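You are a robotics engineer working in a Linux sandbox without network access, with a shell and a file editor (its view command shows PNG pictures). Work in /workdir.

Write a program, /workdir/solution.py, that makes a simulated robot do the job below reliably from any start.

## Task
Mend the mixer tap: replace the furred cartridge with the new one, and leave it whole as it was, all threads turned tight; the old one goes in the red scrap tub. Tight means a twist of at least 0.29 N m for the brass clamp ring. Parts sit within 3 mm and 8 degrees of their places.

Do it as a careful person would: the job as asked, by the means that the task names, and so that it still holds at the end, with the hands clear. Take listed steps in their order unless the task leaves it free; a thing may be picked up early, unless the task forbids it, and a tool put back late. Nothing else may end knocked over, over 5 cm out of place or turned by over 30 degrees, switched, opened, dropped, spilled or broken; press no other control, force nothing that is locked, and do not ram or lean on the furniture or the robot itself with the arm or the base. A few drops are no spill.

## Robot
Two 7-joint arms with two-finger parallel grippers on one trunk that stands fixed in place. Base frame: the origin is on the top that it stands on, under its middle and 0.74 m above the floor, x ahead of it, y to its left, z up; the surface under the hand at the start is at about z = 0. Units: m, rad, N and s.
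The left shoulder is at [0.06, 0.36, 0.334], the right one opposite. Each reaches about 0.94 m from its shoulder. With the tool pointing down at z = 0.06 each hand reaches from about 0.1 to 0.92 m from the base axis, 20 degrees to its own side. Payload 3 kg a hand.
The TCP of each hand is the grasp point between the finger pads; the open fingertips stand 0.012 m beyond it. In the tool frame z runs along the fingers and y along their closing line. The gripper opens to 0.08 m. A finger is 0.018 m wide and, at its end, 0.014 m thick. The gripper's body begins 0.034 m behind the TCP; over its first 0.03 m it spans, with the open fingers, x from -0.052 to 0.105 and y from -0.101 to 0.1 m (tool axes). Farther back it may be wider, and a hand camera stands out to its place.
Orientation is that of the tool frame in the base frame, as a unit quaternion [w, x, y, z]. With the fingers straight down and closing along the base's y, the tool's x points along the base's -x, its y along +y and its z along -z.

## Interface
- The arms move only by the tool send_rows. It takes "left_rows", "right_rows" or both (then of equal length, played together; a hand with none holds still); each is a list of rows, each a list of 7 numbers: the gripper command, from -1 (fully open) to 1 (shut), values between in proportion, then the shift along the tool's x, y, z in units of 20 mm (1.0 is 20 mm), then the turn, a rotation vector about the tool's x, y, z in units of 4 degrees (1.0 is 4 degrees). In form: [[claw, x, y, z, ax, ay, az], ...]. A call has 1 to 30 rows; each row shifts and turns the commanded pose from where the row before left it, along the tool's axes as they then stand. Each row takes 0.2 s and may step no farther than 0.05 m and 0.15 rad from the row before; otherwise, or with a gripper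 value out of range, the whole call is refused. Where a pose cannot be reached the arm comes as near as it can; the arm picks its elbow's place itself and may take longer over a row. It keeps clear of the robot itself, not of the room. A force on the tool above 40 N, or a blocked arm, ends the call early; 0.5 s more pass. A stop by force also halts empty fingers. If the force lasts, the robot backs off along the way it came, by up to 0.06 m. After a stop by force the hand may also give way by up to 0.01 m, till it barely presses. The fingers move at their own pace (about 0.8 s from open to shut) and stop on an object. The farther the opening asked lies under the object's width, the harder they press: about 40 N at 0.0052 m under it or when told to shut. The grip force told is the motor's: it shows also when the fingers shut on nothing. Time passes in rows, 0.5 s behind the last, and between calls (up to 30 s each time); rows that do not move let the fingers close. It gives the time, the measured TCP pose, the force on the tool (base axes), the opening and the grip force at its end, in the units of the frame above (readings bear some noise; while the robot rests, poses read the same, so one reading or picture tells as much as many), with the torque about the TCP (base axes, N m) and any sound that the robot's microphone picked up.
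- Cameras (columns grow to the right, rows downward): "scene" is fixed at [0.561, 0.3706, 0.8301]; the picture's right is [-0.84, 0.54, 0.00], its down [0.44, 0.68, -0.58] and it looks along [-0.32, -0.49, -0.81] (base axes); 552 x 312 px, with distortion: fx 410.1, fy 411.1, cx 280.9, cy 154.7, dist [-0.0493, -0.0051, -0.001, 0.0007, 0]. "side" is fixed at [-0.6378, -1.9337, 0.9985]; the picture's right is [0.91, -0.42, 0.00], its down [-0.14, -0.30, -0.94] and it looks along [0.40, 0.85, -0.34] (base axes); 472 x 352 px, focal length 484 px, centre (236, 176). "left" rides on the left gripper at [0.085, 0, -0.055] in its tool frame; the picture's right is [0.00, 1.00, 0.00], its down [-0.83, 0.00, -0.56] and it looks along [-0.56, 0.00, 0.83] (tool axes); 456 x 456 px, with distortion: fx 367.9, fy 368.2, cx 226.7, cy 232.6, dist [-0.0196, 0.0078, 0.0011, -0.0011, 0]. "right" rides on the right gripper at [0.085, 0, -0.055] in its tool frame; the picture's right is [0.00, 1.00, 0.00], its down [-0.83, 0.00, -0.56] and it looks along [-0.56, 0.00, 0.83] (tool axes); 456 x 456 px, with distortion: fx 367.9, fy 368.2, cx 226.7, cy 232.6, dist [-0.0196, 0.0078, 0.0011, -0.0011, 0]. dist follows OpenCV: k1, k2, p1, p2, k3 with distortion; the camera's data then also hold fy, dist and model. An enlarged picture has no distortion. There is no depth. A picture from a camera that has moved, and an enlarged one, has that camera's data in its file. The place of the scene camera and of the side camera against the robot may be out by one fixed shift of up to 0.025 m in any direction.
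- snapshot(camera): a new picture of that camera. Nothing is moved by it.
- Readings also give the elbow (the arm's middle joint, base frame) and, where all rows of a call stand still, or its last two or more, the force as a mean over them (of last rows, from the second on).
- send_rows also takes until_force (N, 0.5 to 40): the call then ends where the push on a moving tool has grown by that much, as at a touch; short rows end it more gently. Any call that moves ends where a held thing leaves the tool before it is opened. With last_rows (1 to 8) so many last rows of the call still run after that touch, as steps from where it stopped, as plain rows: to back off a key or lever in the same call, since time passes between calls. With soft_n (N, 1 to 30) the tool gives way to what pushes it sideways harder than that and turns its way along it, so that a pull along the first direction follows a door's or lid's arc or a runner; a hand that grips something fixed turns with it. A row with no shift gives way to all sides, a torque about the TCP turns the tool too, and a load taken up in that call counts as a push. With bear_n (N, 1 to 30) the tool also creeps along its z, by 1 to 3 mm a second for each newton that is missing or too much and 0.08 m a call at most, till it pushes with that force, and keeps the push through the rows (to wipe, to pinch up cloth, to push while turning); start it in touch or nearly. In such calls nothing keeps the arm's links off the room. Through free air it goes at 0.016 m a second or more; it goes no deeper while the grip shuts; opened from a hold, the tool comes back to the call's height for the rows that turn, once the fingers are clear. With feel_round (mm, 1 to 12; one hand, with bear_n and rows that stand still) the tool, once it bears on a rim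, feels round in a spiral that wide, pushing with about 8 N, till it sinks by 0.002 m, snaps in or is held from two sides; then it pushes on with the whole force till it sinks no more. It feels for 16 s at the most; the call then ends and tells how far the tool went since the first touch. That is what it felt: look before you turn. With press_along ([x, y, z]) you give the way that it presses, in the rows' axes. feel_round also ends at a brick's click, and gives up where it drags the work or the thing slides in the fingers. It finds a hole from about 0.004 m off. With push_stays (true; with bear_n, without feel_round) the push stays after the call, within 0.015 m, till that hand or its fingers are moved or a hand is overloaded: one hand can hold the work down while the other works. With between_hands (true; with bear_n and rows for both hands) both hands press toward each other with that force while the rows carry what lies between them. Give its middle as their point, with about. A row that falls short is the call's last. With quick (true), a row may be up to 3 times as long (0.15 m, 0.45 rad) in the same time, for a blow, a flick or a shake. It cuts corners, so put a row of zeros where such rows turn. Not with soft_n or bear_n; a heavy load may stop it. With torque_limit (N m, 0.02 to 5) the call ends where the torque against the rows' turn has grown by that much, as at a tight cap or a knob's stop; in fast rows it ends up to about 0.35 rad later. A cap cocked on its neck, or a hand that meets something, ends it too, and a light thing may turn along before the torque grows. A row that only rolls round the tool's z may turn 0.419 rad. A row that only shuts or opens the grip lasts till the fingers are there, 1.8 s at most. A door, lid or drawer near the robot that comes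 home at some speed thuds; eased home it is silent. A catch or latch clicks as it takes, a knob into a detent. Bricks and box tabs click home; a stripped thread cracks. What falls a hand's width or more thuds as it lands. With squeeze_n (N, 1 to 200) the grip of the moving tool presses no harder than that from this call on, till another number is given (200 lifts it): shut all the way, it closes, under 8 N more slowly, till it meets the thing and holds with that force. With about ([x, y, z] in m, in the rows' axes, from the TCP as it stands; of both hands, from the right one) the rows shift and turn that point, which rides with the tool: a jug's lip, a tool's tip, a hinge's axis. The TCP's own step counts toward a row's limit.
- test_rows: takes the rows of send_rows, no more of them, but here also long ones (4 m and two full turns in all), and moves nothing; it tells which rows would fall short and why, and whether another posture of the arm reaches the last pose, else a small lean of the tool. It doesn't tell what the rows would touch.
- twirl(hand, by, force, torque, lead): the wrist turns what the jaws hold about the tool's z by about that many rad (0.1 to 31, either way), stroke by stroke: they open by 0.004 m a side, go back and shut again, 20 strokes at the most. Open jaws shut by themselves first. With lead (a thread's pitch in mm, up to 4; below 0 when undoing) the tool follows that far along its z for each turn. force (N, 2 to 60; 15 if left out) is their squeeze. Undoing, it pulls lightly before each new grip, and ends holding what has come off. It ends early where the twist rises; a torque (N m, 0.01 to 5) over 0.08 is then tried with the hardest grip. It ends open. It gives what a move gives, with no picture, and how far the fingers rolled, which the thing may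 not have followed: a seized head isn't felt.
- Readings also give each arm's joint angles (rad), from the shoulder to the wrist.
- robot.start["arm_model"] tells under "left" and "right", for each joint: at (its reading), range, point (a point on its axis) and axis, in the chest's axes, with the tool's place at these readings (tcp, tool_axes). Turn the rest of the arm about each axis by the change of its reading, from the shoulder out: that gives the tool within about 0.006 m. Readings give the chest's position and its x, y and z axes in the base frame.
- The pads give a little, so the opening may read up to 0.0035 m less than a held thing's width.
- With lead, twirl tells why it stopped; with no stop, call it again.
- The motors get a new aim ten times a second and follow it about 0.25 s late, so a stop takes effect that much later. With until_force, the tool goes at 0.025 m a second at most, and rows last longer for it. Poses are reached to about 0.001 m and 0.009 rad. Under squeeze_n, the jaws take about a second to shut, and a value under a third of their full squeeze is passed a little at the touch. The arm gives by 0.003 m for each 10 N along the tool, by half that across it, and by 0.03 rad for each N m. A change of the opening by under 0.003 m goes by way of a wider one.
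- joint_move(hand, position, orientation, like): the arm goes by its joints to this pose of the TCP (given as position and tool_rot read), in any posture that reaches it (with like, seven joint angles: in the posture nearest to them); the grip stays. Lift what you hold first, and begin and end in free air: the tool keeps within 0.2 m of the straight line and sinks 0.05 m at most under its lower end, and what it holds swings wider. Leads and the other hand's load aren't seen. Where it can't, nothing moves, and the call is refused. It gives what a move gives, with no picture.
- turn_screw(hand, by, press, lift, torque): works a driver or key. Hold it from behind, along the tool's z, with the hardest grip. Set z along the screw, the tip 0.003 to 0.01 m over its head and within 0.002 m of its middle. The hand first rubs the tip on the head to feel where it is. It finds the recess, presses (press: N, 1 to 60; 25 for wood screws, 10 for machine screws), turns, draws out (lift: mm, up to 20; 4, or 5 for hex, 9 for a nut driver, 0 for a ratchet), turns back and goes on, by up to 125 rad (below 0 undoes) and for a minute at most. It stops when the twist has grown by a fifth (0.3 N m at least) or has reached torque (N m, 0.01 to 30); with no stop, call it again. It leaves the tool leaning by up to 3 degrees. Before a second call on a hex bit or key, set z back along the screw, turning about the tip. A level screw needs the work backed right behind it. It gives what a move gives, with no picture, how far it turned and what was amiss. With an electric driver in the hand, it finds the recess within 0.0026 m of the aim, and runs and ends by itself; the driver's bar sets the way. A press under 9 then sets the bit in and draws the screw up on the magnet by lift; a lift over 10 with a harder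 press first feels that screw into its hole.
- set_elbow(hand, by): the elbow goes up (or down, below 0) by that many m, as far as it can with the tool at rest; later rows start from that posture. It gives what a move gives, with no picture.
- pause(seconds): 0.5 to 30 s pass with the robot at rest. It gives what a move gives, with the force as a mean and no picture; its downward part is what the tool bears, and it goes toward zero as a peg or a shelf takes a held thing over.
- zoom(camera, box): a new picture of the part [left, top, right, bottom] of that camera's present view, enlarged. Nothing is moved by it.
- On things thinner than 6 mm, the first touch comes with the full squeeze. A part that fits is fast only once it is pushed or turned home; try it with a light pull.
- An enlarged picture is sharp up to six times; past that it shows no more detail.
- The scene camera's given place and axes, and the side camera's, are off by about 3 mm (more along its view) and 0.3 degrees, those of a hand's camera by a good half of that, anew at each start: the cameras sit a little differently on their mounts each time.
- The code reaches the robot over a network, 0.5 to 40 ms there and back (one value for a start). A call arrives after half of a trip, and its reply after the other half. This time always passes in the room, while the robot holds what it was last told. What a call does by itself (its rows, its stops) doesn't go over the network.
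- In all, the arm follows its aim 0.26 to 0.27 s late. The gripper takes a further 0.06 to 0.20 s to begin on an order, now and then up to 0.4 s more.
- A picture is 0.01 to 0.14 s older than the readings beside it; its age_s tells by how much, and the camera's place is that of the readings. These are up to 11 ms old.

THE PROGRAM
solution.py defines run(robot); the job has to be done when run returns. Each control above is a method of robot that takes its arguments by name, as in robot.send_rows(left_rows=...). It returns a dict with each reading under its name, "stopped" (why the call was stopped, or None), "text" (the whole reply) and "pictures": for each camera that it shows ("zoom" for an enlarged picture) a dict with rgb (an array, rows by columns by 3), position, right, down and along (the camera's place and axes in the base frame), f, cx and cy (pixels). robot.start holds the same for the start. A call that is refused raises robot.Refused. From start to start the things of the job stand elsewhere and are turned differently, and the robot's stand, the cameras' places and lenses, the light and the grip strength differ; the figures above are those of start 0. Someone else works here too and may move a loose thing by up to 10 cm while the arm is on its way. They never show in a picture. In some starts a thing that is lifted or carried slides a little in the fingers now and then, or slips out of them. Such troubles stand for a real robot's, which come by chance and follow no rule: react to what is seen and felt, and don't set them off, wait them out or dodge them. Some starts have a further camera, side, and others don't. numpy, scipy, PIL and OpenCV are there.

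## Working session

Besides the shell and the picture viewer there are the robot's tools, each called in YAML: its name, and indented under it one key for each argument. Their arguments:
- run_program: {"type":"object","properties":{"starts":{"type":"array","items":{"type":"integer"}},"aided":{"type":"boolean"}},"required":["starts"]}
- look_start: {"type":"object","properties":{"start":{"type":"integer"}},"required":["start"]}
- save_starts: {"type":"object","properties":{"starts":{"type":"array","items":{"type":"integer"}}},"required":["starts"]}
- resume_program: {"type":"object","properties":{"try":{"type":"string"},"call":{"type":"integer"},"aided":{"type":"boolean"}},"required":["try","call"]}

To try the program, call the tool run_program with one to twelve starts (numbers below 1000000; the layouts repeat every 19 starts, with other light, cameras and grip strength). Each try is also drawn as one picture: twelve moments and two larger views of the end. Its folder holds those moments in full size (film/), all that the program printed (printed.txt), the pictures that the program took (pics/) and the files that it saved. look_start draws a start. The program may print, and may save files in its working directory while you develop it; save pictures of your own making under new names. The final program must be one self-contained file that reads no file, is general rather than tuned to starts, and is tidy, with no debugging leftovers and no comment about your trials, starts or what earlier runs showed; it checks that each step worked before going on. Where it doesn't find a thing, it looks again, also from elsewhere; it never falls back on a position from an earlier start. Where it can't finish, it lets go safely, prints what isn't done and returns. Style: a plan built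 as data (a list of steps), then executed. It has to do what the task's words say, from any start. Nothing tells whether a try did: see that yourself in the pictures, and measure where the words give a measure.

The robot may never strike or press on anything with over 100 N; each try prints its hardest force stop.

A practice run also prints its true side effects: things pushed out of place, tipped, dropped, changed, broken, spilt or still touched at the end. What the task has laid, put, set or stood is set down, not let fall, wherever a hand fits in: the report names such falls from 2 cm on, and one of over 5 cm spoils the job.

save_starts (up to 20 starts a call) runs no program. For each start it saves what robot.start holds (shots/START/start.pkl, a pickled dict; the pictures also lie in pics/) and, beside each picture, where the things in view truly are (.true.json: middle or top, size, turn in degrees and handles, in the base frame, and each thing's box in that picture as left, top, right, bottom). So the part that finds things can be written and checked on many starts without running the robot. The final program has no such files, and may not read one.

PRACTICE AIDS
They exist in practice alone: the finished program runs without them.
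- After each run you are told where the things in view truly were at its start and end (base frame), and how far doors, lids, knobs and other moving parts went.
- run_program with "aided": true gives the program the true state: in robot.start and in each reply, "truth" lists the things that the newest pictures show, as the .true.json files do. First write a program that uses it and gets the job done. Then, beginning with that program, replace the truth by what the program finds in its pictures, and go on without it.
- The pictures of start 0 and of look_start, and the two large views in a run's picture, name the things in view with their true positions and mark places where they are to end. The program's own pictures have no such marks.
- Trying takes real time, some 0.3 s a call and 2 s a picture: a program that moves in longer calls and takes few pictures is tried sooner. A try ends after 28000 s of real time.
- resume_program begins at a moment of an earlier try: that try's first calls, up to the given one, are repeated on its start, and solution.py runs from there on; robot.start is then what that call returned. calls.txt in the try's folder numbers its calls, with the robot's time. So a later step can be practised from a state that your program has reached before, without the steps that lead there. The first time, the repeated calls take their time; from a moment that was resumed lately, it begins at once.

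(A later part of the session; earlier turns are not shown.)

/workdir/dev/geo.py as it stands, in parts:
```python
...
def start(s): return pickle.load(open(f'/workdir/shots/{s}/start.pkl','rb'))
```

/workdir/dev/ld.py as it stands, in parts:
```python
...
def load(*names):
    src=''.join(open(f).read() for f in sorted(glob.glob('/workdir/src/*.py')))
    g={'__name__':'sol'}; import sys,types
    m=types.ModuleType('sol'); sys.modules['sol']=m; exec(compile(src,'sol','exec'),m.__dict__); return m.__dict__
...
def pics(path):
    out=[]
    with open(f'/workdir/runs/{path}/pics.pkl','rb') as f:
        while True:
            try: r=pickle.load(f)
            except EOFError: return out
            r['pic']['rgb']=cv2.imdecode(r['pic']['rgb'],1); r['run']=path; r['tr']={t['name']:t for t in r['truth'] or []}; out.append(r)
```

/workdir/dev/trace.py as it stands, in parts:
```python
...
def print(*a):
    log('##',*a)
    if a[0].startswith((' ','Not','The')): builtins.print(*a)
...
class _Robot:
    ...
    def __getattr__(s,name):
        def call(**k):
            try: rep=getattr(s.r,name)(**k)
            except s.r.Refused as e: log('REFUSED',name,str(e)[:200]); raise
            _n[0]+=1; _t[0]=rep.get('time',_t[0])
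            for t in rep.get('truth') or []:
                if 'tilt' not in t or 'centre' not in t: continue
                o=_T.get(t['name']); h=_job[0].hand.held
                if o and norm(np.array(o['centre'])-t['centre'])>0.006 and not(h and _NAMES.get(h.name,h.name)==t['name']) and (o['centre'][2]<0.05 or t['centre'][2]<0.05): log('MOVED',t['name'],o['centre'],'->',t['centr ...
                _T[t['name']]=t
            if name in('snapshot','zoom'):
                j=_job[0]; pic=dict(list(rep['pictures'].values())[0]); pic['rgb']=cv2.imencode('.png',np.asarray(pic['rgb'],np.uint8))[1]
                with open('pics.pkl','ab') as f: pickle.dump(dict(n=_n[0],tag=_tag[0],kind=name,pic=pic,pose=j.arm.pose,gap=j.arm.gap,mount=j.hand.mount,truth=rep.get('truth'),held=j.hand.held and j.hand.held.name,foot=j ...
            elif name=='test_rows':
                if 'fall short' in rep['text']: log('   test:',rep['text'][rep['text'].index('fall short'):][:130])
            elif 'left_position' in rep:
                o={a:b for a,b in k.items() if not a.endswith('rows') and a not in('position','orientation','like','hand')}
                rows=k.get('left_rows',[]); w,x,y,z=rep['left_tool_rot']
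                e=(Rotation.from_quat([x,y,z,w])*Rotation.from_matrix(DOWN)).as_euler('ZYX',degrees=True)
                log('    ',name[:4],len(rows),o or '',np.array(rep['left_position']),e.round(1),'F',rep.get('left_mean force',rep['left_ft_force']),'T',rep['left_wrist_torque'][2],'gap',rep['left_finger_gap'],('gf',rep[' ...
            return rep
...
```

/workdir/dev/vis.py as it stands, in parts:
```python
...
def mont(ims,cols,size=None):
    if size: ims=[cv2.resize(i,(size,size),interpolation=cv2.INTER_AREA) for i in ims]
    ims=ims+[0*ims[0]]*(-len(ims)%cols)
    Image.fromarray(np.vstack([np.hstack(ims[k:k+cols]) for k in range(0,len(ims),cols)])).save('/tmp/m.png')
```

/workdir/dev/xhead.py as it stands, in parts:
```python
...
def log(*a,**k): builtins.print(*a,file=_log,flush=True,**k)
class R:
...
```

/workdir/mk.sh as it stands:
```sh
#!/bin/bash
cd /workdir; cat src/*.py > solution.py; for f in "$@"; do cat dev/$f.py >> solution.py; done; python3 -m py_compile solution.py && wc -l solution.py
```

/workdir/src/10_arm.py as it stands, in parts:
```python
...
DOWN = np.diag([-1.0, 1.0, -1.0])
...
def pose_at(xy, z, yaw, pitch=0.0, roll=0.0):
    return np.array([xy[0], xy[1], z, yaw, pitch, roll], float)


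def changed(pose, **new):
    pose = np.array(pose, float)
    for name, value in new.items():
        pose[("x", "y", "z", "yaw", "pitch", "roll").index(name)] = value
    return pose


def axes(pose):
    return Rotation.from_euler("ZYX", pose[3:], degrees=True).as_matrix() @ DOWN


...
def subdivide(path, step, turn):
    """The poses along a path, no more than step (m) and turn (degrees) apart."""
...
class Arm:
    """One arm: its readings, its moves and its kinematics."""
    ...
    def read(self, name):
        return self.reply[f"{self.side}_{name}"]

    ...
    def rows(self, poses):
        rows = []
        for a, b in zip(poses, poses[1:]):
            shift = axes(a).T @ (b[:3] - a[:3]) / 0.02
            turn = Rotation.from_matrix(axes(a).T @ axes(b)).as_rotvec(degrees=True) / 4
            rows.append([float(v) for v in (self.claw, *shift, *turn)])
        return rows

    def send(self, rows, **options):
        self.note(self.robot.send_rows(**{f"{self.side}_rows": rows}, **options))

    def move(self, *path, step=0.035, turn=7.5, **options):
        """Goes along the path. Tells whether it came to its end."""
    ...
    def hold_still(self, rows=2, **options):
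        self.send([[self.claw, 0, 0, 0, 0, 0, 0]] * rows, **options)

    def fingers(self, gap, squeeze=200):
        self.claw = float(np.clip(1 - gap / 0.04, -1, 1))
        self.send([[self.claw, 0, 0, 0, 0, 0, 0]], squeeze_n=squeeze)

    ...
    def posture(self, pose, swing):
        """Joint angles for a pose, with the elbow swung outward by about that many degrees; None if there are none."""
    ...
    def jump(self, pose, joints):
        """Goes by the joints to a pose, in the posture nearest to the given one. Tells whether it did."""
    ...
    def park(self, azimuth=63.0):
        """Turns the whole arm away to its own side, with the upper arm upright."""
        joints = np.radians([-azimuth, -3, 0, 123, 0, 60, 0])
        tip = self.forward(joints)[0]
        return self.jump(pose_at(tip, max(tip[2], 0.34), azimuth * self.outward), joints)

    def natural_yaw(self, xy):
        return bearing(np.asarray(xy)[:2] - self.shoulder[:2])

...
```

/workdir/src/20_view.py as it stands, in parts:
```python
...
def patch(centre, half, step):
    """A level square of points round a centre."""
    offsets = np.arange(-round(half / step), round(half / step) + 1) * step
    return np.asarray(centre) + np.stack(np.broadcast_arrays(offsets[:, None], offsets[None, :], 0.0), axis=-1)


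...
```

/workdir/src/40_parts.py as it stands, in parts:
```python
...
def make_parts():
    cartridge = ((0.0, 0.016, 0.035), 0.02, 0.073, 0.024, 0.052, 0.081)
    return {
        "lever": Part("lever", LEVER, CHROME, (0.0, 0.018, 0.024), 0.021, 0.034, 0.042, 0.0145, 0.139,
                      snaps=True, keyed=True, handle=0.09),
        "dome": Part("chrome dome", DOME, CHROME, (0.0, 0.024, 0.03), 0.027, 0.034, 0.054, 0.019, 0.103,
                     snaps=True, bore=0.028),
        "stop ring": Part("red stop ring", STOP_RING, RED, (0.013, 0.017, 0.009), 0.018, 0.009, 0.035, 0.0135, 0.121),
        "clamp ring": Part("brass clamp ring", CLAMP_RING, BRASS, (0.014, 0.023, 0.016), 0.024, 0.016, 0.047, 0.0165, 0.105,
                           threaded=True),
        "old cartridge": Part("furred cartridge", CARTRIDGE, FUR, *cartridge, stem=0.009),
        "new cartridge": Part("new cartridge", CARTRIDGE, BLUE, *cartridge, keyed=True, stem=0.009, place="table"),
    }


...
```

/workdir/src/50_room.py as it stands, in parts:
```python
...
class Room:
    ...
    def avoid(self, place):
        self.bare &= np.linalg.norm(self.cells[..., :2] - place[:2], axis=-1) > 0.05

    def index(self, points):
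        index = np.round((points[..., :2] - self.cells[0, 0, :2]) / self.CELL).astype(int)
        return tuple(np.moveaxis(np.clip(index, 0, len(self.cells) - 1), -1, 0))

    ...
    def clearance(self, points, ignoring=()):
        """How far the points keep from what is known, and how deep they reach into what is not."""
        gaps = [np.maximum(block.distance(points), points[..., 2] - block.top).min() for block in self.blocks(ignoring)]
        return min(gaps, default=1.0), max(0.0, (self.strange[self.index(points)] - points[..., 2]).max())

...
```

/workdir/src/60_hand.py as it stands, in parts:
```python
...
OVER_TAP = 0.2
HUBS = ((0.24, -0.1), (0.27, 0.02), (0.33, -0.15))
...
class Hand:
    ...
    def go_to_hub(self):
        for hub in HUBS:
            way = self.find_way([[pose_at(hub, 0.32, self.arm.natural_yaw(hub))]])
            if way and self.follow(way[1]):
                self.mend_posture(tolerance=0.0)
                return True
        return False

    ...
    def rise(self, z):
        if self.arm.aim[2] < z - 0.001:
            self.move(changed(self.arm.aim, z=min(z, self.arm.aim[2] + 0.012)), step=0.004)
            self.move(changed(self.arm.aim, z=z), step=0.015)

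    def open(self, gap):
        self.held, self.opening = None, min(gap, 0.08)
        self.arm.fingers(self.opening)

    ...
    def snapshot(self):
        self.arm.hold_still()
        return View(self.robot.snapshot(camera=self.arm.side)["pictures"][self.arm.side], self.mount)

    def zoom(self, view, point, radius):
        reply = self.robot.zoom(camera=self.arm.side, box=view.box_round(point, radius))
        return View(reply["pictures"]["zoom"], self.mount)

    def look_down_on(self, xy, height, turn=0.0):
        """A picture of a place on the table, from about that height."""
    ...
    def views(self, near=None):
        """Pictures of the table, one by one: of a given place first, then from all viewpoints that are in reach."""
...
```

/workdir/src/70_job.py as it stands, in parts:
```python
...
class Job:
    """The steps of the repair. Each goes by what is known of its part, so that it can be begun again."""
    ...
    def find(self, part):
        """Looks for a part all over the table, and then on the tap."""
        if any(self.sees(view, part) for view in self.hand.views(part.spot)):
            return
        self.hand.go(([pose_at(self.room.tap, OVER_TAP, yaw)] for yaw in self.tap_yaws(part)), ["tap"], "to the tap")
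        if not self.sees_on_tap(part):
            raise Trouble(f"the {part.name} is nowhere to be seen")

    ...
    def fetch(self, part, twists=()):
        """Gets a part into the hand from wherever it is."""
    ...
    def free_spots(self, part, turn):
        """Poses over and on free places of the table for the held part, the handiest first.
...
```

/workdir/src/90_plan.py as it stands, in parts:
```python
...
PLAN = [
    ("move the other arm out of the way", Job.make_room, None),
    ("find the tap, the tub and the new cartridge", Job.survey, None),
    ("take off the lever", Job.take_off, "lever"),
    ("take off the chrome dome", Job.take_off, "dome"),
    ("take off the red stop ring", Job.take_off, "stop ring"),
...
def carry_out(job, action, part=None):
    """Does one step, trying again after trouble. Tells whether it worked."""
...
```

View /workdir/runs/024_start4/film.png

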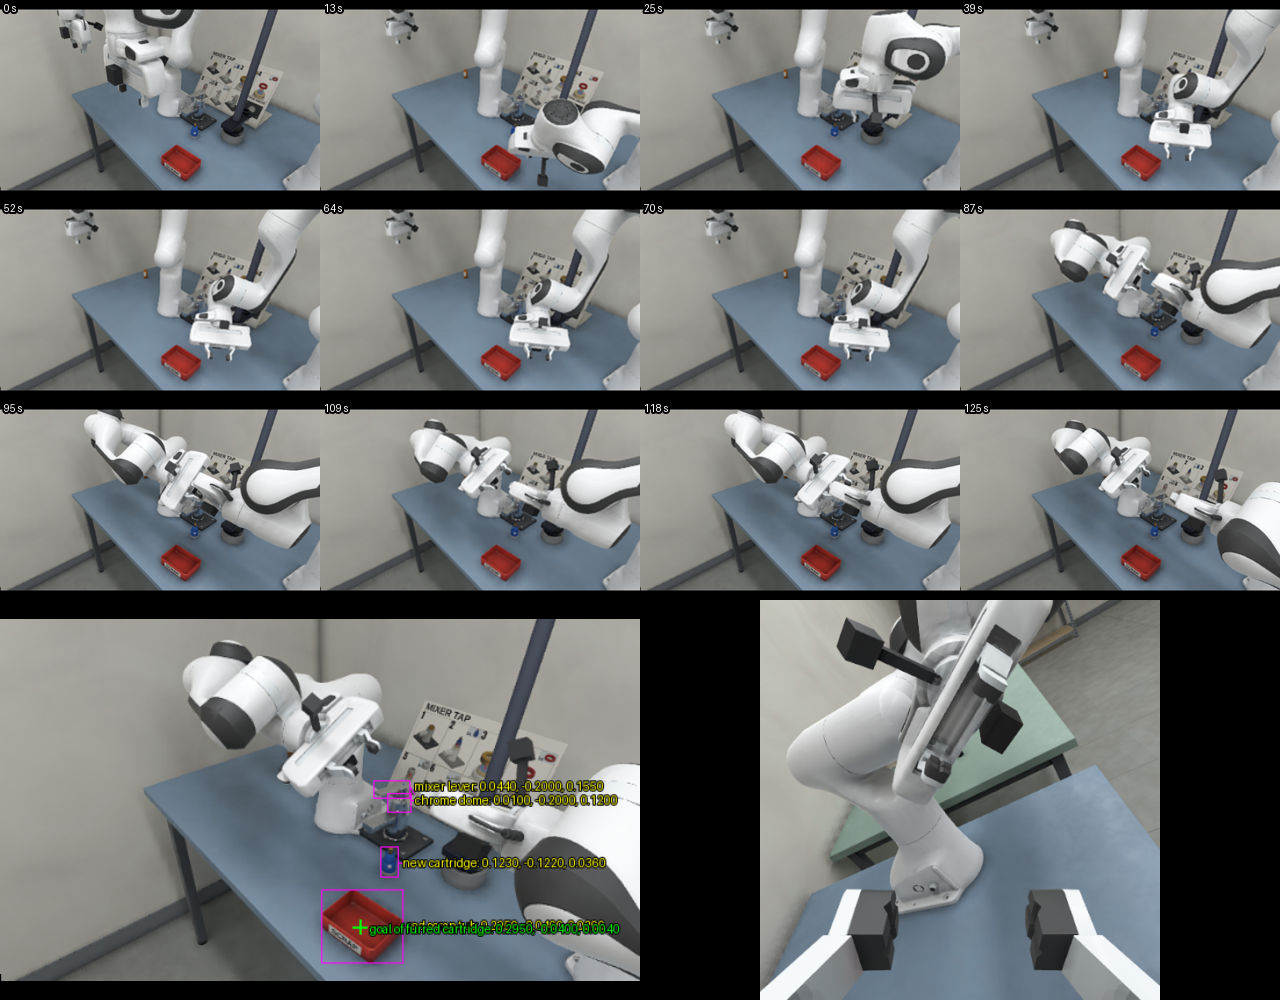

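```bash
cd /workdir && grep -B2 TOUCH runs/024_start4/log.txt | cut -c1-220; python3 -c "
from PIL import Image
im=Image.new('RGB',(1500,700))
im.paste(Image.open('runs/024_start4/pics/077_scene.png').crop((100,20,400,220)).resize((900,600),Image.LANCZOS),(0,0)); im.paste(Image.open('runs/024_start4/pics/079_left.png').resize((600,600)),(900,0)); im.save('/tmp/m.png')"
```

```text
send 8  [0.2695 0.0999 0.0742] [-140.   -24.9    0. ] F [0.0, 1.0, -0.4] T [-0.02, 0.03, 0.02] gap 0.045  
send 22 {'until_force': 3} [0.2693 0.099  0.0147] [-140.   -24.8   -0.1] F [0.7, -0.2, 0.6] T [-0.02, 0.05, -0.02] gap 0.045 STOP 
TOUCH -25 [   0.2693    0.099     0.0147 -140.0011  -24.8007   -0.0573] [-0.02, 0.05, -0.02]
--
send 8  [0.2697 0.1001 0.0751] [-140.   45.    0.] F [-0.6, 0.6, 0.1] T [-0.01, 0.0, -0.01] gap 0.045  
send 22 {'until_force': 3} [0.2703 0.0997 0.026 ] [-139.8   44.8    0.2] F [1.1, 0.5, -0.2] T [0.0, 0.0, -0.01] gap 0.045 STOP 
TOUCH 45 [   0.2703    0.0997    0.026  -139.7741   44.7631    0.2447] [0.0, 0.0, -0.01]
--
send 8  [0.269  0.0994 0.0729] [-140.5   55.2   -0.5] F [0.6, -0.4, 0.2] T [-0.02, -0.02, -0.03] gap 0.045  
send 22 {'until_force': 3} [0.27   0.0998 0.0334] [-140.3   55.    -0.3] F [0.2, 0.3, 1.1] T [-0.12, -0.02, -0.08] gap 0.045 STOP 
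TOUCH 55 [   0.27      0.0998    0.0334 -140.3486   55.047    -0.3075] [-0.12, -0.02, -0.08]
--
send 8  [0.2689 0.1007 0.0747] [-140.    65.3   -0.1] F [-1.3, 0.6, -0.6] T [-0.03, 0.0, -0.03] gap 0.045  
send 22 {'until_force': 3} [0.2687 0.1003 0.0403] [-140.    65.1    0. ] F [0.0, 0.3, 0.2] T [-0.03, 0.03, -0.02] gap 0.045 STOP 
TOUCH 65 [   0.2687    0.1003    0.0403 -140.0338   65.1481    0.    ] [-0.03, 0.03, -0.02]
--
send 8  [0.2701 0.101  0.0741] [-140.    75.2   -0.2] F [-0.5, 0.1, 0.5] T [0.01, 0.0, 0.04] gap 0.045  
send 22 {'until_force': 3} [0.27   0.1003 0.047 ] [-139.7   75.     0.3] F [0.0, 0.2, 0.7] T [-0.07, 0.0, 0.01] gap 0.045 STOP 
TOUCH 75 [   0.27      0.1003    0.047  -139.6734   75.0068    0.2765] [-0.07, 0.0, 0.01]
```

View /tmp/m.png

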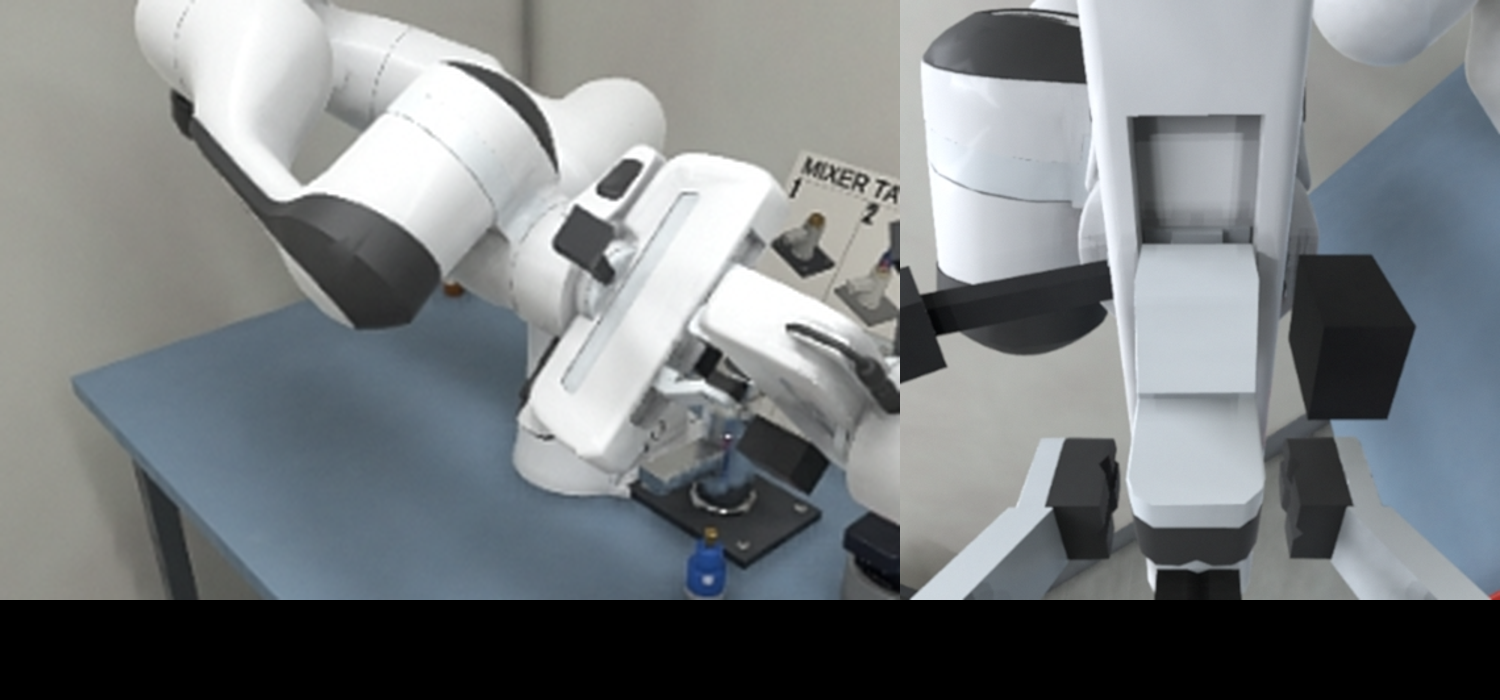

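```bash
cd /workdir && cp -r src src_022 && cat > dev/x2.py <<'E'
import random
def run(robot):
    rb=_Robot(robot); job=Job(rb); hand,arm,room=job.hand,job.arm,job.room
    rng=random.Random(int(1e4*robot.start['left_position'][0]))
    def drop(part,turn=0):
        spots=list(islice(job.free_spots(part,0),25)); rng.shuffle(spots)
        hand.rise(OVER_TAP); hand.go_to_hub()
        for s in spots:
            p=s[-1]
            if room.strange[room.index(p[:3]+patch((0,0,0),0.06,0.02))].max()>0: continue
            for yaw in (-170,-140,-200,-110):
                pose=pose_at(p,rng.uniform(0.17,0.2),yaw+rng.uniform(-15,15),rng.choice((70,95,115,120,125)))
                back=pose[:3]-np.outer((0.1,0.2,0.3),axes(pose)[:,2])
                if room.clearance(back-(0,0,0.08))[1]>0 or room.clearance(back-(0,0,0.08))[0]<0.03: continue
                q=arm.posture(pose,35)
                if q is not None and arm.jump(changed(pose,z=0.32),q):
                    arm.send(arm.rows(subdivide([arm.aim,pose],0.03,5))); hand.open(0.08); arm.hold_still(4); arm.send(arm.rows(subdivide([pose,changed(pose,z=0.32)],0.03,5)))
                    h=pose_at(HUBS[0],0.32,arm.natural_yaw(HUBS[0])); arm.jump(h,arm.posture(h,35))
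                    part.place,part.spot='table',np.r_[p[:2],0,0]; log('DROPPED',part.name,pose); room.avoid(p); return
        log('NO DROP'); real(part)
    real=job.set_down; job.set_down=drop
    for name,action,part in PLAN[:6]: log(name,carry_out(job,action,part))
    for k in ('old cartridge','new cartridge'):
        try: job.fetch(job.parts[k]); drop(job.parts[k])
        except Trouble as e: log(e)
    _tag[0]='wide'
    for v in hand.views(): pass
    for part in job.parts.values():
        t=_T.get(_NAMES.get(part.name,part.name)); log('LIES',part.name,t)
        if t is None or t['centre'][2]<0: continue
        c=np.array(t['centre']); _tag[0]='fallen '+part.name
        for h,turn in ((0.36,0),(0.42,-60),(0.25,30)):
            try: hand.zoom(hand.look_down_on(c,h,turn),c,0.07 if part.handle else 0.05)
            except Trouble as e: log(e)
E
./mk.sh trace x2
```

```text
1605 solution.py
```

run_program:
  starts: [0,3,5,7,9,1,10,12]
  aided: true

```text
start 0: the program ran to its end; ended at 443 s after 495 calls; force stops 1, the hardest at 43 N; side effects: mixer dome is still touched; mixer furred was dropped, not set down; picture: runs/025_start0/film.png
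truly, at the start (base frame, m): new cartridge middle [0.245, -0.167, 0.036], turned 152.0 degrees; chrome dome middle [0.34, 0.0, 0.12], turned -90.0 degrees; mixer lever middle [0.306, 0.0, 0.155], turned -90.0 degrees; red scrap tub top [0.055, -0.16, 0.004], turned 96.0 degrees; leaflet middle [0.524, -0.058, 0.133], turned -90.0 degrees
truly, at the end (base frame, m): new cartridge middle [0.253, -0.088, 0.036], turned 9.0 degrees; brass clamp ring middle [0.371, 0.215, 0.008], turned -129.0 degrees; chrome dome middle [0.16, 0.425, 0.027], turned -52.0 degrees; mixer lever middle [0.511, 0.356, 0.017], turned 138.0 degrees; furred cartridge middle [0.22, 0.114, 0.018], turned 134.0 degrees; red scrap tub top [0.055, -0.16, 0.004], turned 96.0 degrees; red scrap tub middle [0.055, -0.16, 0.02], turned -84.0 degrees; leaflet middle [0.528, -0.055, 0.133], turned -91.0 degrees

start 3: the program ran to its end; ended at 427 s after 367 calls; force stops 0; side effects: none; picture: runs/025_start3/film.png
truly, at the start (base frame, m): new cartridge middle [0.389, -0.232, 0.036], turned -69.0 degrees; chrome dome middle [0.34, 0.0, 0.12], turned -90.0 degrees; mixer lever middle [0.306, 0.0, 0.155], turned -90.0 degrees; red scrap tub top [0.055, -0.16, 0.004], turned 96.0 degrees; leaflet middle [0.579, 0.107, 0.133], turned -102.0 degrees
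truly, at the end (base frame, m): new cartridge middle [0.158, -0.091, 0.019], turned 143.0 degrees; red stop ring middle [0.239, 0.114, 0.005], turned -152.0 degrees; brass clamp ring middle [0.295, 0.125, 0.008], turned 64.0 degrees; chrome dome middle [0.204, -0.104, 0.017], turned -123.0 degrees; mixer lever middle [0.467, 0.266, 0.017], turned -140.0 degrees; furred cartridge middle [0.279, -0.159, 0.036], turned -115.0 degrees; red scrap tub top [0.055, -0.16, 0.004], turned 96.0 degrees; red scrap tub middle [0.055, -0.16, 0.02], turned -84.0 degrees

start 5: the program ran to its end; ended at 452 s after 377 calls; force stops 0; side effects: mixer furred was dropped, not set down; picture: runs/025_start5/film.png
truly, at the start (base frame, m): new cartridge middle [0.241, -0.013, 0.036], turned -158.0 degrees; chrome dome middle [0.34, 0.1, 0.12], turned -90.0 degrees; mixer lever middle [0.306, 0.1, 0.155], turned -90.0 degrees; red scrap tub top [0.239, -0.173, 0.004], turned -169.0 degrees; leaflet middle [0.523, 0.119, 0.133], turned -89.0 degrees
truly, at the end (base frame, m): new cartridge middle [0.138, -0.079, 0.036], turned -103.0 degrees; red stop ring middle [0.299, 0.304, 0.005], turned 100.0 degrees; brass clamp ring middle [0.122, -0.041, 0.008], turned 72.0 degrees; chrome dome middle [0.266, 0.166, 0.024], turned 173.0 degrees; mixer lever middle [0.384, -0.11, 0.017], turned -15.0 degrees; furred cartridge middle [0.365, -0.053, 0.019], turned 151.0 degrees; red scrap tub top [0.239, -0.173, 0.004], turned -169.0 degrees; red scrap tub middle [0.239, -0.173, 0.02], turned 11.0 degrees; little body lotion bottle middle [0.36, -1.12, 0.036], turned -90.0 degrees; leaflet middle [0.523, 0.119, 0.133], turned -89.0 degrees

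start 7: the program ran to its end; ended at 435 s after 362 calls; force stops 0; side effects: mixer furred was dropped, not set down; picture: runs/025_start7/film.png
truly, at the start (base frame, m): new cartridge middle [0.209, -0.041, 0.036], turned 81.0 degrees; chrome dome middle [0.34, 0.0, 0.12], turned -90.0 degrees; mixer lever middle [0.306, 0.0, 0.155], turned -90.0 degrees; red scrap tub top [0.055, -0.16, 0.004], turned 96.0 degrees; leaflet middle [0.54, -0.044, 0.133], turned -107.0 degrees
truly, at the end (base frame, m): new cartridge middle [0.212, 0.093, 0.017], turned -79.0 degrees; red stop ring middle [0.316, 0.133, 0.005], turned 106.0 degrees; brass clamp ring middle [0.28, -0.16, 0.008], turned -97.0 degrees; chrome dome middle [0.331, 0.278, 0.017], turned 127.0 degrees; mixer lever middle [0.476, 0.209, 0.017], turned 106.0 degrees; red scrap tub top [0.055, -0.16, 0.004], turned 96.0 degrees; red scrap tub middle [0.055, -0.16, 0.02], turned -84.0 degrees; leaflet middle [0.54, -0.044, 0.133], turned -107.0 degrees

start 9: the program ran to its end; ended at 420 s after 360 calls; force stops 0; side effects: mixer furred was dropped, not set down; picture: runs/025_start9/film.png
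truly, at the start (base frame, m): new cartridge middle [0.37, -0.243, 0.036], turned 151.0 degrees; chrome dome middle [0.34, 0.0, 0.12], turned -90.0 degrees; mixer lever middle [0.306, 0.0, 0.155], turned -90.0 degrees; red scrap tub top [0.055, -0.16, 0.004], turned 96.0 degrees; leaflet middle [0.602, 0.012, 0.133], turned -83.0 degrees
truly, at the end (base frame, m): new cartridge middle [0.492, -0.057, 0.036], turned 91.0 degrees; red stop ring middle [0.42, 0.117, 0.018], turned 119.0 degrees; chrome dome middle [0.404, 0.212, 0.017], turned -171.0 degrees; mixer lever middle [0.543, 0.247, 0.017], turned 169.0 degrees; furred cartridge middle [0.199, -0.078, 0.017], turned -96.0 degrees; red scrap tub top [0.055, -0.16, 0.004], turned 96.0 degrees; leaflet middle [0.608, 0.014, 0.133], turned -85.0 degrees

start 1: the program ran to its end; ended at 493 s after 480 calls; force stops 0; side effects: mixer furred was dropped, not set down; picture: runs/025_start1/film.png
truly, at the start (base frame, m): new cartridge middle [0.236, 0.018, 0.036], turned -62.0 degrees; chrome dome middle [0.06, -0.2, 0.12], turned 90.0 degrees; mixer lever middle [0.093, -0.2, 0.155], turned 90.0 degrees; red scrap tub top [0.345, -0.04, 0.004], turned -84.0 degrees
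truly, at the end (base frame, m): new cartridge middle [0.393, -0.237, 0.018], turned 54.0 degrees; red stop ring middle [0.3, -0.22, 0.005], turned 122.0 degrees; brass clamp ring middle [0.364, 0.162, 0.008], turned -80.0 degrees; chrome dome middle [0.268, -0.064, 0.017], turned -18.0 degrees; mixer lever middle [0.358, 0.343, 0.017], turned -74.0 degrees; furred cartridge middle [0.134, -0.03, 0.019], turned 149.0 degrees; red scrap tub top [0.346, -0.04, 0.004], turned -84.0 degrees; red scrap tub middle [0.346, -0.04, 0.02], turned 96.0 degrees

start 10: the program ran to its end; ended at 355 s after 529 calls; force stops 1, the hardest at 40 N; side effects: mixer cartridge is still touched; mixer furred was dropped, not set down; picture: runs/025_start10/film.png
truly, at the start (base frame, m): new cartridge middle [0.253, -0.256, 0.036], turned -142.0 degrees; chrome dome middle [0.34, 0.0, 0.12], turned -90.0 degrees; mixer lever middle [0.306, 0.0, 0.155], turned -90.0 degrees; red scrap tub top [0.055, -0.16, 0.004], turned 96.0 degrees; leaflet middle [0.53, -0.093, 0.133], turned -89.0 degrees
truly, at the end (base frame, m): new cartridge middle [0.187, -0.071, 0.155], turned -114.0 degrees; red stop ring middle [0.595, 0.384, 0.005], turned -135.0 degrees; brass clamp ring middle [0.188, 0.053, 0.008], turned 51.0 degrees; chrome dome middle [0.501, 0.085, 0.02], turned -171.0 degrees; mixer lever middle [0.448, 0.26, 0.017], turned -123.0 degrees; furred cartridge middle [0.181, -0.062, 0.017], turned -126.0 degrees; red scrap tub top [0.055, -0.16, 0.004], turned 96.0 degrees; red scrap tub middle [0.055, -0.16, 0.02], turned -84.0 degrees; leaflet middle [0.53, -0.093, 0.133], turned -89.0 degrees

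start 12: the program ran to its end; ended at 442 s after 464 calls; force stops 0; side effects: mixer furred was dropped, not set down; picture: runs/025_start12/film.png
truly, at the start (base frame, m): new cartridge middle [0.22, -0.116, 0.036], turned -130.0 degrees; chrome dome middle [0.34, 0.0, 0.12], turned -90.0 degrees; mixer lever middle [0.306, 0.0, 0.155], turned -90.0 degrees; red scrap tub top [0.055, -0.16, 0.004], turned 96.0 degrees; leaflet middle [0.589, 0.084, 0.133], turned -104.0 degrees
truly, at the end (base frame, m): new cartridge middle [0.278, -0.179, 0.036], turned -136.0 degrees; red stop ring middle [0.359, -0.18, 0.005], turned -109.0 degrees; brass clamp ring middle [0.151, 0.012, 0.008], turned 58.0 degrees; chrome dome middle [0.355, 0.202, 0.017], turned -174.0 degrees; mixer lever middle [0.305, 0.165, 0.012], turned 69.0 degrees; furred cartridge middle [0.174, 0.298, 0.017], turned -33.0 degrees; red scrap tub top [0.055, -0.16, 0.004], turned 96.0 degrees; red scrap tub middle [0.055, -0.16, 0.02], turned -84.0 degrees; leaflet middle [0.589, 0.084, 0.133], turned -104.0 degrees
```

```bash
cd /workdir && grep -h LIES runs/025_start*/log.txt | cut -c1-200 | sed -E "s/'size'[^]]*\], //; s/\{'name[^,]*,//" | sort -k4 | cut -d' ' -f4- ; cat > /tmp/a.py <<'E'
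exec(open('dev/vis.py').read())
A=[]
for s in (0,3,5,7,9,1,10,12): A+=[r for r in pics(f'025_start{s}') if r['tag'].startswith(('fallen','wide'))]
pickle.dump(A,open('/tmp/F.pkl','wb'))
Z=[r for r in A if r['kind']=='zoom']
ims=[];seen=set()
for r in sorted(Z,key=lambda r:r['tag']):
    if (r['run'],r['tag']) in seen: continue
    seen.add((r['run'],r['tag'])); im=cv2.resize(r['pic']['rgb'],(200,200),interpolation=cv2.INTER_AREA); n=r['tag'][7:]; t=r['tr'].get({'lever':'mixer lever'}.get(n,n))
    cv2.putText(im,r['run'][9:]+' '+str(t and t['tilt']),(3,14),0,0.5,(255,255,0),1); ims.append(im)
mont(ims,8)
E
python3 /tmp/a.py
```

```text
brass clamp ring  'centre': [0.1, 0.04, 0.008], 'yaw': -148.0, 'tilt': 0, 'foot_top_z': [0.0, 0.016]}
brass clamp ring  'centre': [0.122, -0.041, 0.008], 'yaw': 72.0, 'tilt': 180, 'foot_top_z': [0.0, 0.016]}
brass clamp ring  'centre': [0.151, 0.012, 0.008], 'yaw': 58.0, 'tilt': 180, 'foot_top_z': [0.0, 0.016]}
brass clamp ring  'centre': [0.28, -0.16, 0.008], 'yaw': -97.0, 'tilt': 0, 'foot_top_z': [0.0, 0.016]}
brass clamp ring  'centre': [0.295, 0.125, 0.008], 'yaw': 64.0, 'tilt': 180, 'foot_top_z': [0.0, 0.016]}
brass clamp ring  'centre': [0.364, 0.162, 0.008], 'yaw': -80.0, 'tilt': 180, 'foot_top_z': [0.0, 0.016]}
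brass clamp ring  'centre': [0.371, 0.215, 0.008], 'yaw': -129.0, 'tilt': 0, 'foot_top_z': [0.0, 0.016]}
brass clamp ring None
chrome dome  'centre': [0.16, 0.425, 0.027], 'yaw': -48.0, 'tilt': 104, 'foot_top_z': [-0.013, 0.067]}
chrome dome  'centre': [0.204, -0.104, 0.017], 'yaw': -123.0, 'tilt': 0, 'foot_top_z': [0.0, 0.034]}
chrome dome  'centre': [0.266, 0.166, 0.024], 'yaw': 173.0, 'tilt': 16, 'foot_top_z': [-0.001, 0.049]}
chrome dome  'centre': [0.268, -0.064, 0.017], 'yaw': -18.0, 'tilt': 0, 'foot_top_z': [0.0, 0.034]}
chrome dome  'centre': [0.331, 0.278, 0.017], 'yaw': 127.0, 'tilt': 0, 'foot_top_z': [0.0, 0.034]}
chrome dome  'centre': [0.355, 0.202, 0.017], 'yaw': -174.0, 'tilt': 0, 'foot_top_z': [0.0, 0.034]}
chrome dome  'centre': [0.404, 0.212, 0.017], 'yaw': -171.0, 'tilt': 0, 'foot_top_z': [0.0, 0.034]}
chrome dome  'centre': [0.501, 0.085, 0.02], 'yaw': -171.0, 'tilt': 0, 'foot_top_z': [0.003, 0.037]}
furred cartridge  'centre': [0.134, -0.03, 0.019], 'yaw': 149.0, 'tilt': 90, 'foot_top_z': [-0.007, 0.044]}
furred cartridge  'centre': [0.174, 0.298, 0.017], 'yaw': -33.0, 'tilt': 90, 'foot_top_z': [-0.009, 0.042]}
furred cartridge  'centre': [0.181, -0.062, 0.017], 'yaw': -126.0, 'tilt': 90, 'foot_top_z': [-0.009, 0.042]}
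furred cartridge  'centre': [0.199, -0.078, 0.017], 'yaw': -96.0, 'tilt': 90, 'foot_top_z': [-0.009, 0.042]}
furred cartridge  'centre': [0.22, 0.114, 0.018], 'yaw': 134.0, 'tilt': 90, 'foot_top_z': [-0.001, 0.036]}
furred cartridge  'centre': [0.279, -0.159, 0.036], 'yaw': -115.0, 'tilt': 0, 'foot_top_z': [0.0, 0.073]}
furred cartridge  'centre': [0.365, -0.053, 0.019], 'yaw': 151.0, 'tilt': 90, 'foot_top_z': [-0.007, 0.044]}
furred cartridge  'centre': [0.435, 0.376, 0.017], 'yaw': -117.0, 'tilt': 90, 'foot_top_z': [-0.002, 0.037]}
lever  'centre': [0.305, 0.165, 0.012], 'yaw': 69.0, 'tilt': 176, 'foot_top_z': [-0.008, 0.033]}
lever  'centre': [0.358, 0.343, 0.017], 'yaw': -74.0, 'tilt': 90, 'foot_top_z': [-0.011, 0.045]}
lever  'centre': [0.384, -0.11, 0.017], 'yaw': -15.0, 'tilt': 90, 'foot_top_z': [-0.011, 0.045]}
lever  'centre': [0.448, 0.26, 0.017], 'yaw': -123.0, 'tilt': 90, 'foot_top_z': [-0.011, 0.045]}
lever  'centre': [0.467, 0.266, 0.017], 'yaw': -140.0, 'tilt': 0, 'foot_top_z': [0.0, 0.033]}
lever  'centre': [0.476, 0.209, 0.017], 'yaw': 106.0, 'tilt': 0, 'foot_top_z': [0.0, 0.033]}
lever  'centre': [0.511, 0.356, 0.017], 'yaw': 138.0, 'tilt': 0, 'foot_top_z': [0.0, 0.033]}
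lever  'centre': [0.543, 0.247, 0.017], 'yaw': 169.0, 'tilt': 90, 'foot_top_z': [-0.011, 0.045]}
new cartridge  'centre': [0.138, -0.079, 0.036], 'yaw': -103.0, 'tilt': 0, 'foot_top_z': [0.0, 0.073]}
new cartridge  'centre': [0.158, -0.091, 0.019], 'yaw': 143.0, 'tilt': 90, 'foot_top_z': [-0.006, 0.044]}
new cartridge  'centre': [0.184, -0.067, 0.156], 'yaw': -115.0, 'tilt': 19, 'foot_top_z': [0.114, 0.198]}
new cartridge  'centre': [0.212, 0.093, 0.017], 'yaw': -79.0, 'tilt': 90, 'foot_top_z': [-0.005, 0.039]}
new cartridge  'centre': [0.253, -0.088, 0.036], 'yaw': 9.0, 'tilt': 0, 'foot_top_z': [0.0, 0.073]}
new cartridge  'centre': [0.278, -0.179, 0.036], 'yaw': -136.0, 'tilt': 0, 'foot_top_z': [0.0, 0.073]}
new cartridge  'centre': [0.393, -0.237, 0.018], 'yaw': 54.0, 'tilt': 90, 'foot_top_z': [-0.004, 0.039]}
new cartridge  'centre': [0.492, -0.057, 0.036], 'yaw': 91.0, 'tilt': 0, 'foot_top_z': [0.0, 0.073]}
red stop ring  'centre': [0.239, 0.114, 0.005], 'yaw': -152.0, 'tilt': 0, 'foot_top_z': [0.0, 0.009]}
red stop ring  'centre': [0.299, 0.304, 0.005], 'yaw': 100.0, 'tilt': 180, 'foot_top_z': [0.0, 0.009]}
red stop ring  'centre': [0.3, -0.22, 0.005], 'yaw': 122.0, 'tilt': 0, 'foot_top_z': [0.0, 0.009]}
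red stop ring  'centre': [0.316, 0.133, 0.005], 'yaw': 106.0, 'tilt': 180, 'foot_top_z': [0.0, 0.009]}
red stop ring  'centre': [0.359, -0.18, 0.005], 'yaw': -109.0, 'tilt': 0, 'foot_top_z': [0.0, 0.009]}
red stop ring  'centre': [0.42, 0.117, 0.018], 'yaw': 119.0, 'tilt': 90, 'foot_top_z': [-0.005, 0.041]}
red stop ring  'centre': [0.607, 0.238, 0.005], 'yaw': 27.0, 'tilt': 180, 'foot_top_z': [0.0, 0.009]}
red stop ring None
```

View /tmp/m.png

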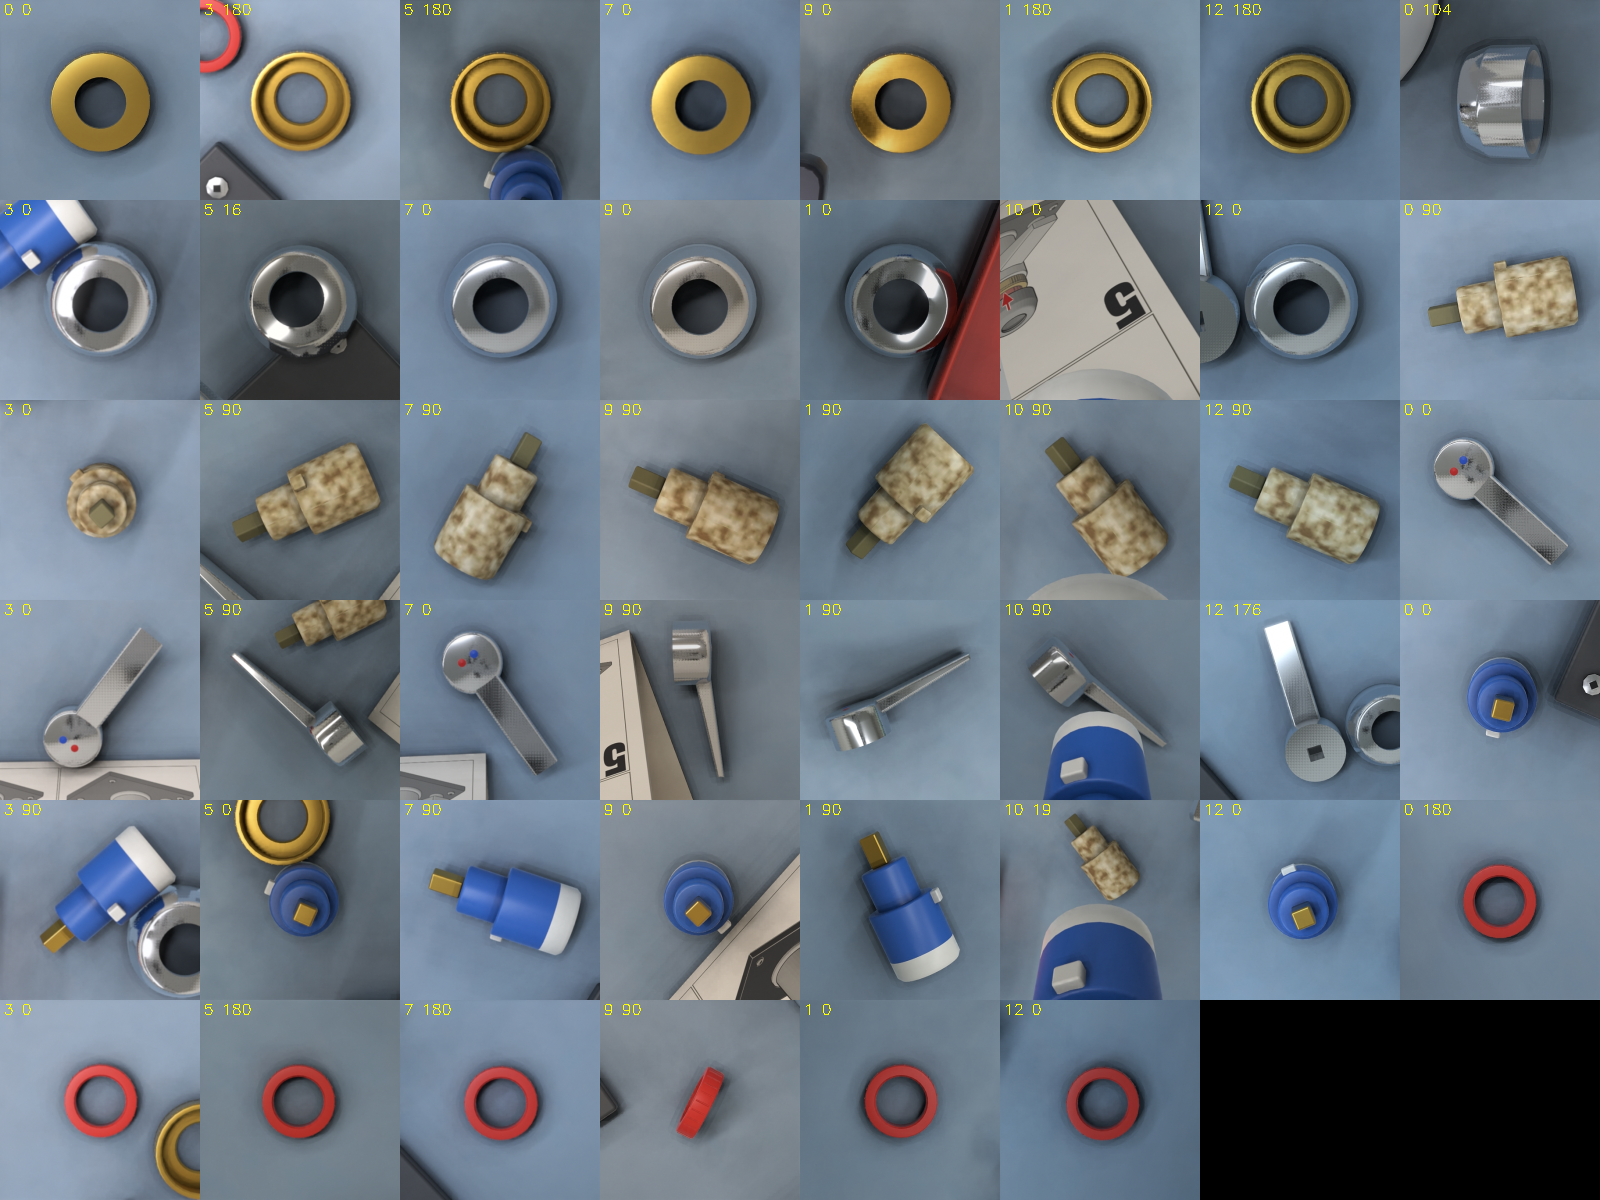

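```bash
cd /workdir && cat > dev/x1.py <<'E'
def pose_of(turn,at): return np.r_[at,Rotation.from_matrix(turn@DOWN).as_euler('ZYX',degrees=True)]
def run(robot):
    r=R(robot,4); a=Arm(r,'left'); b=Arm(r,'right'); log(b.park())
    c=np.array((0.3,0,0.36))
    def face(arm,spin,back,off=(0,0,0)):
        z=np.array([0,-arm.outward,0.]); x=Rotation.from_rotvec(np.radians(spin)*np.array([0,1,0])).apply([0,0,1.])
        return pose_of(np.column_stack([x,np.cross(z,x),z]),c-back*z+off)
    def limit(tag,p0,p1,n=30):
        ps=[b.aim]+subdivide([b.aim,p0],0.5,30)[1:]; k=len(ps)-1; n=30-k; line=[p0+(p1-p0)*i/n for i in range(1,n+1)]
        t=r.test_rows(right_rows=b.rows(ps+line))['text']; m=re.search(r'fall short: row (\d+)',t)
        log(tag,'free' if not m else (int(m.group(1))-k,line[max(int(m.group(1))-k-1,0)][:3]-c),t[t.find('(row'):][:80])
    a.fingers(0.04); b.fingers(0.04)
    for arm,s,back in ((a,-45,0),(b,-45,0.1)):
        p=face(arm,s,back); q=arm.posture(p,35); log('jump',p,q,arm.jump(p,q) if q is not None else None)
    limit('same plane',face(b,-45,0.06),face(b,-45,-0.06))
    limit('crossed',face(b,45,0.03),face(b,45,-0.09))
    for s in (-45,0.1,45,-90):
        for back in (0.07,):
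            b.move(face(b,s,back)); v=r.snapshot(camera='left')['pictures']['left']; pickle.dump((v,b.pose),open(f'hand{s}.pkl','wb'))
E
./mk.sh xhead x1
```

```text
1535 solution.py
```

run_program:
  starts: [4]
  aided: true

```text
start 4: the program ran to its end; ended at 17 s after 14 calls; force stops 0; side effects: none; picture: runs/026_start4/film.png
truly, at the start (base frame, m): new cartridge middle [0.123, -0.122, 0.036], turned 133.0 degrees; chrome dome middle [0.01, -0.2, 0.12], turned 90.0 degrees; mixer lever middle [0.044, -0.2, 0.155], turned 90.0 degrees; red scrap tub top [0.295, -0.04, 0.004], turned -84.0 degrees; red scrap tub middle [0.295, -0.04, 0.02], turned 96.0 degrees
truly, at the end (base frame, m): new cartridge middle [0.123, -0.122, 0.036], turned 133.0 degrees; chrome dome middle [0.01, -0.2, 0.12], turned 90.0 degrees; mixer lever middle [0.044, -0.2, 0.155], turned 90.0 degrees; red scrap tub top [0.295, -0.04, 0.004], turned -84.0 degrees; red scrap tub middle [0.295, -0.04, 0.02], turned 96.0 degrees
```

```bash
cd /workdir && grep -v '^send' runs/026_start4/log.txt | cut -c1-200; cat > /tmp/a.py <<'E'
exec(open('dev/vis.py').read())
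ims=[]
for s in (-90,-45,0.1,45):
    v,p=pickle.load(open(f'runs/026_start4/hand{s}.pkl','rb')); ims.append(cv2.resize(np.asarray(v['rgb'],np.uint8),None,fx=1.5,fy=1.5,interpolation=cv2.INTER_CUBIC)); print(p)
mont(ims,2)
E
python3 /tmp/a.py
```

```text
join 0  [ 0.4828 -0.0476  0.396 ] [0. 0. 0.] F [0.6, -0.1, 0.5] T [-0.02, 0.02, -0.03] gap 0.0799  
True
join 0  [ 0.3003 -0.0001  0.36  ] [ -0.3  45.2 -90.3] F [-0.3, -0.4, 0.3] T [-0.01, 0.03, 0.01] gap 0.04  
jump [  0.3    0.     0.36   0.    45.   -90.  ] [-1.5416  0.7675  2.2754  2.8294  2.014   0.6259 -0.4177] True
jump [ 0.3  -0.1   0.36  0.   45.   90.  ] None None
same plane (0, array([ 0.    , -0.0554,  0.    ])) (row 4: joint 4 at its end (1 is at the shoulder); short by 0.151 m and 0.279 ra
crossed free h
[  0.3   -0.2    0.36 -20.16  39.8   64.4 ]
[  0.3   -0.21   0.36 -11.49  36.8   73.45]
[  0.3   -0.2    0.36 -18.87  39.91  65.75]
[  0.3   -0.2    0.36 -20.21  39.81  64.28]
```

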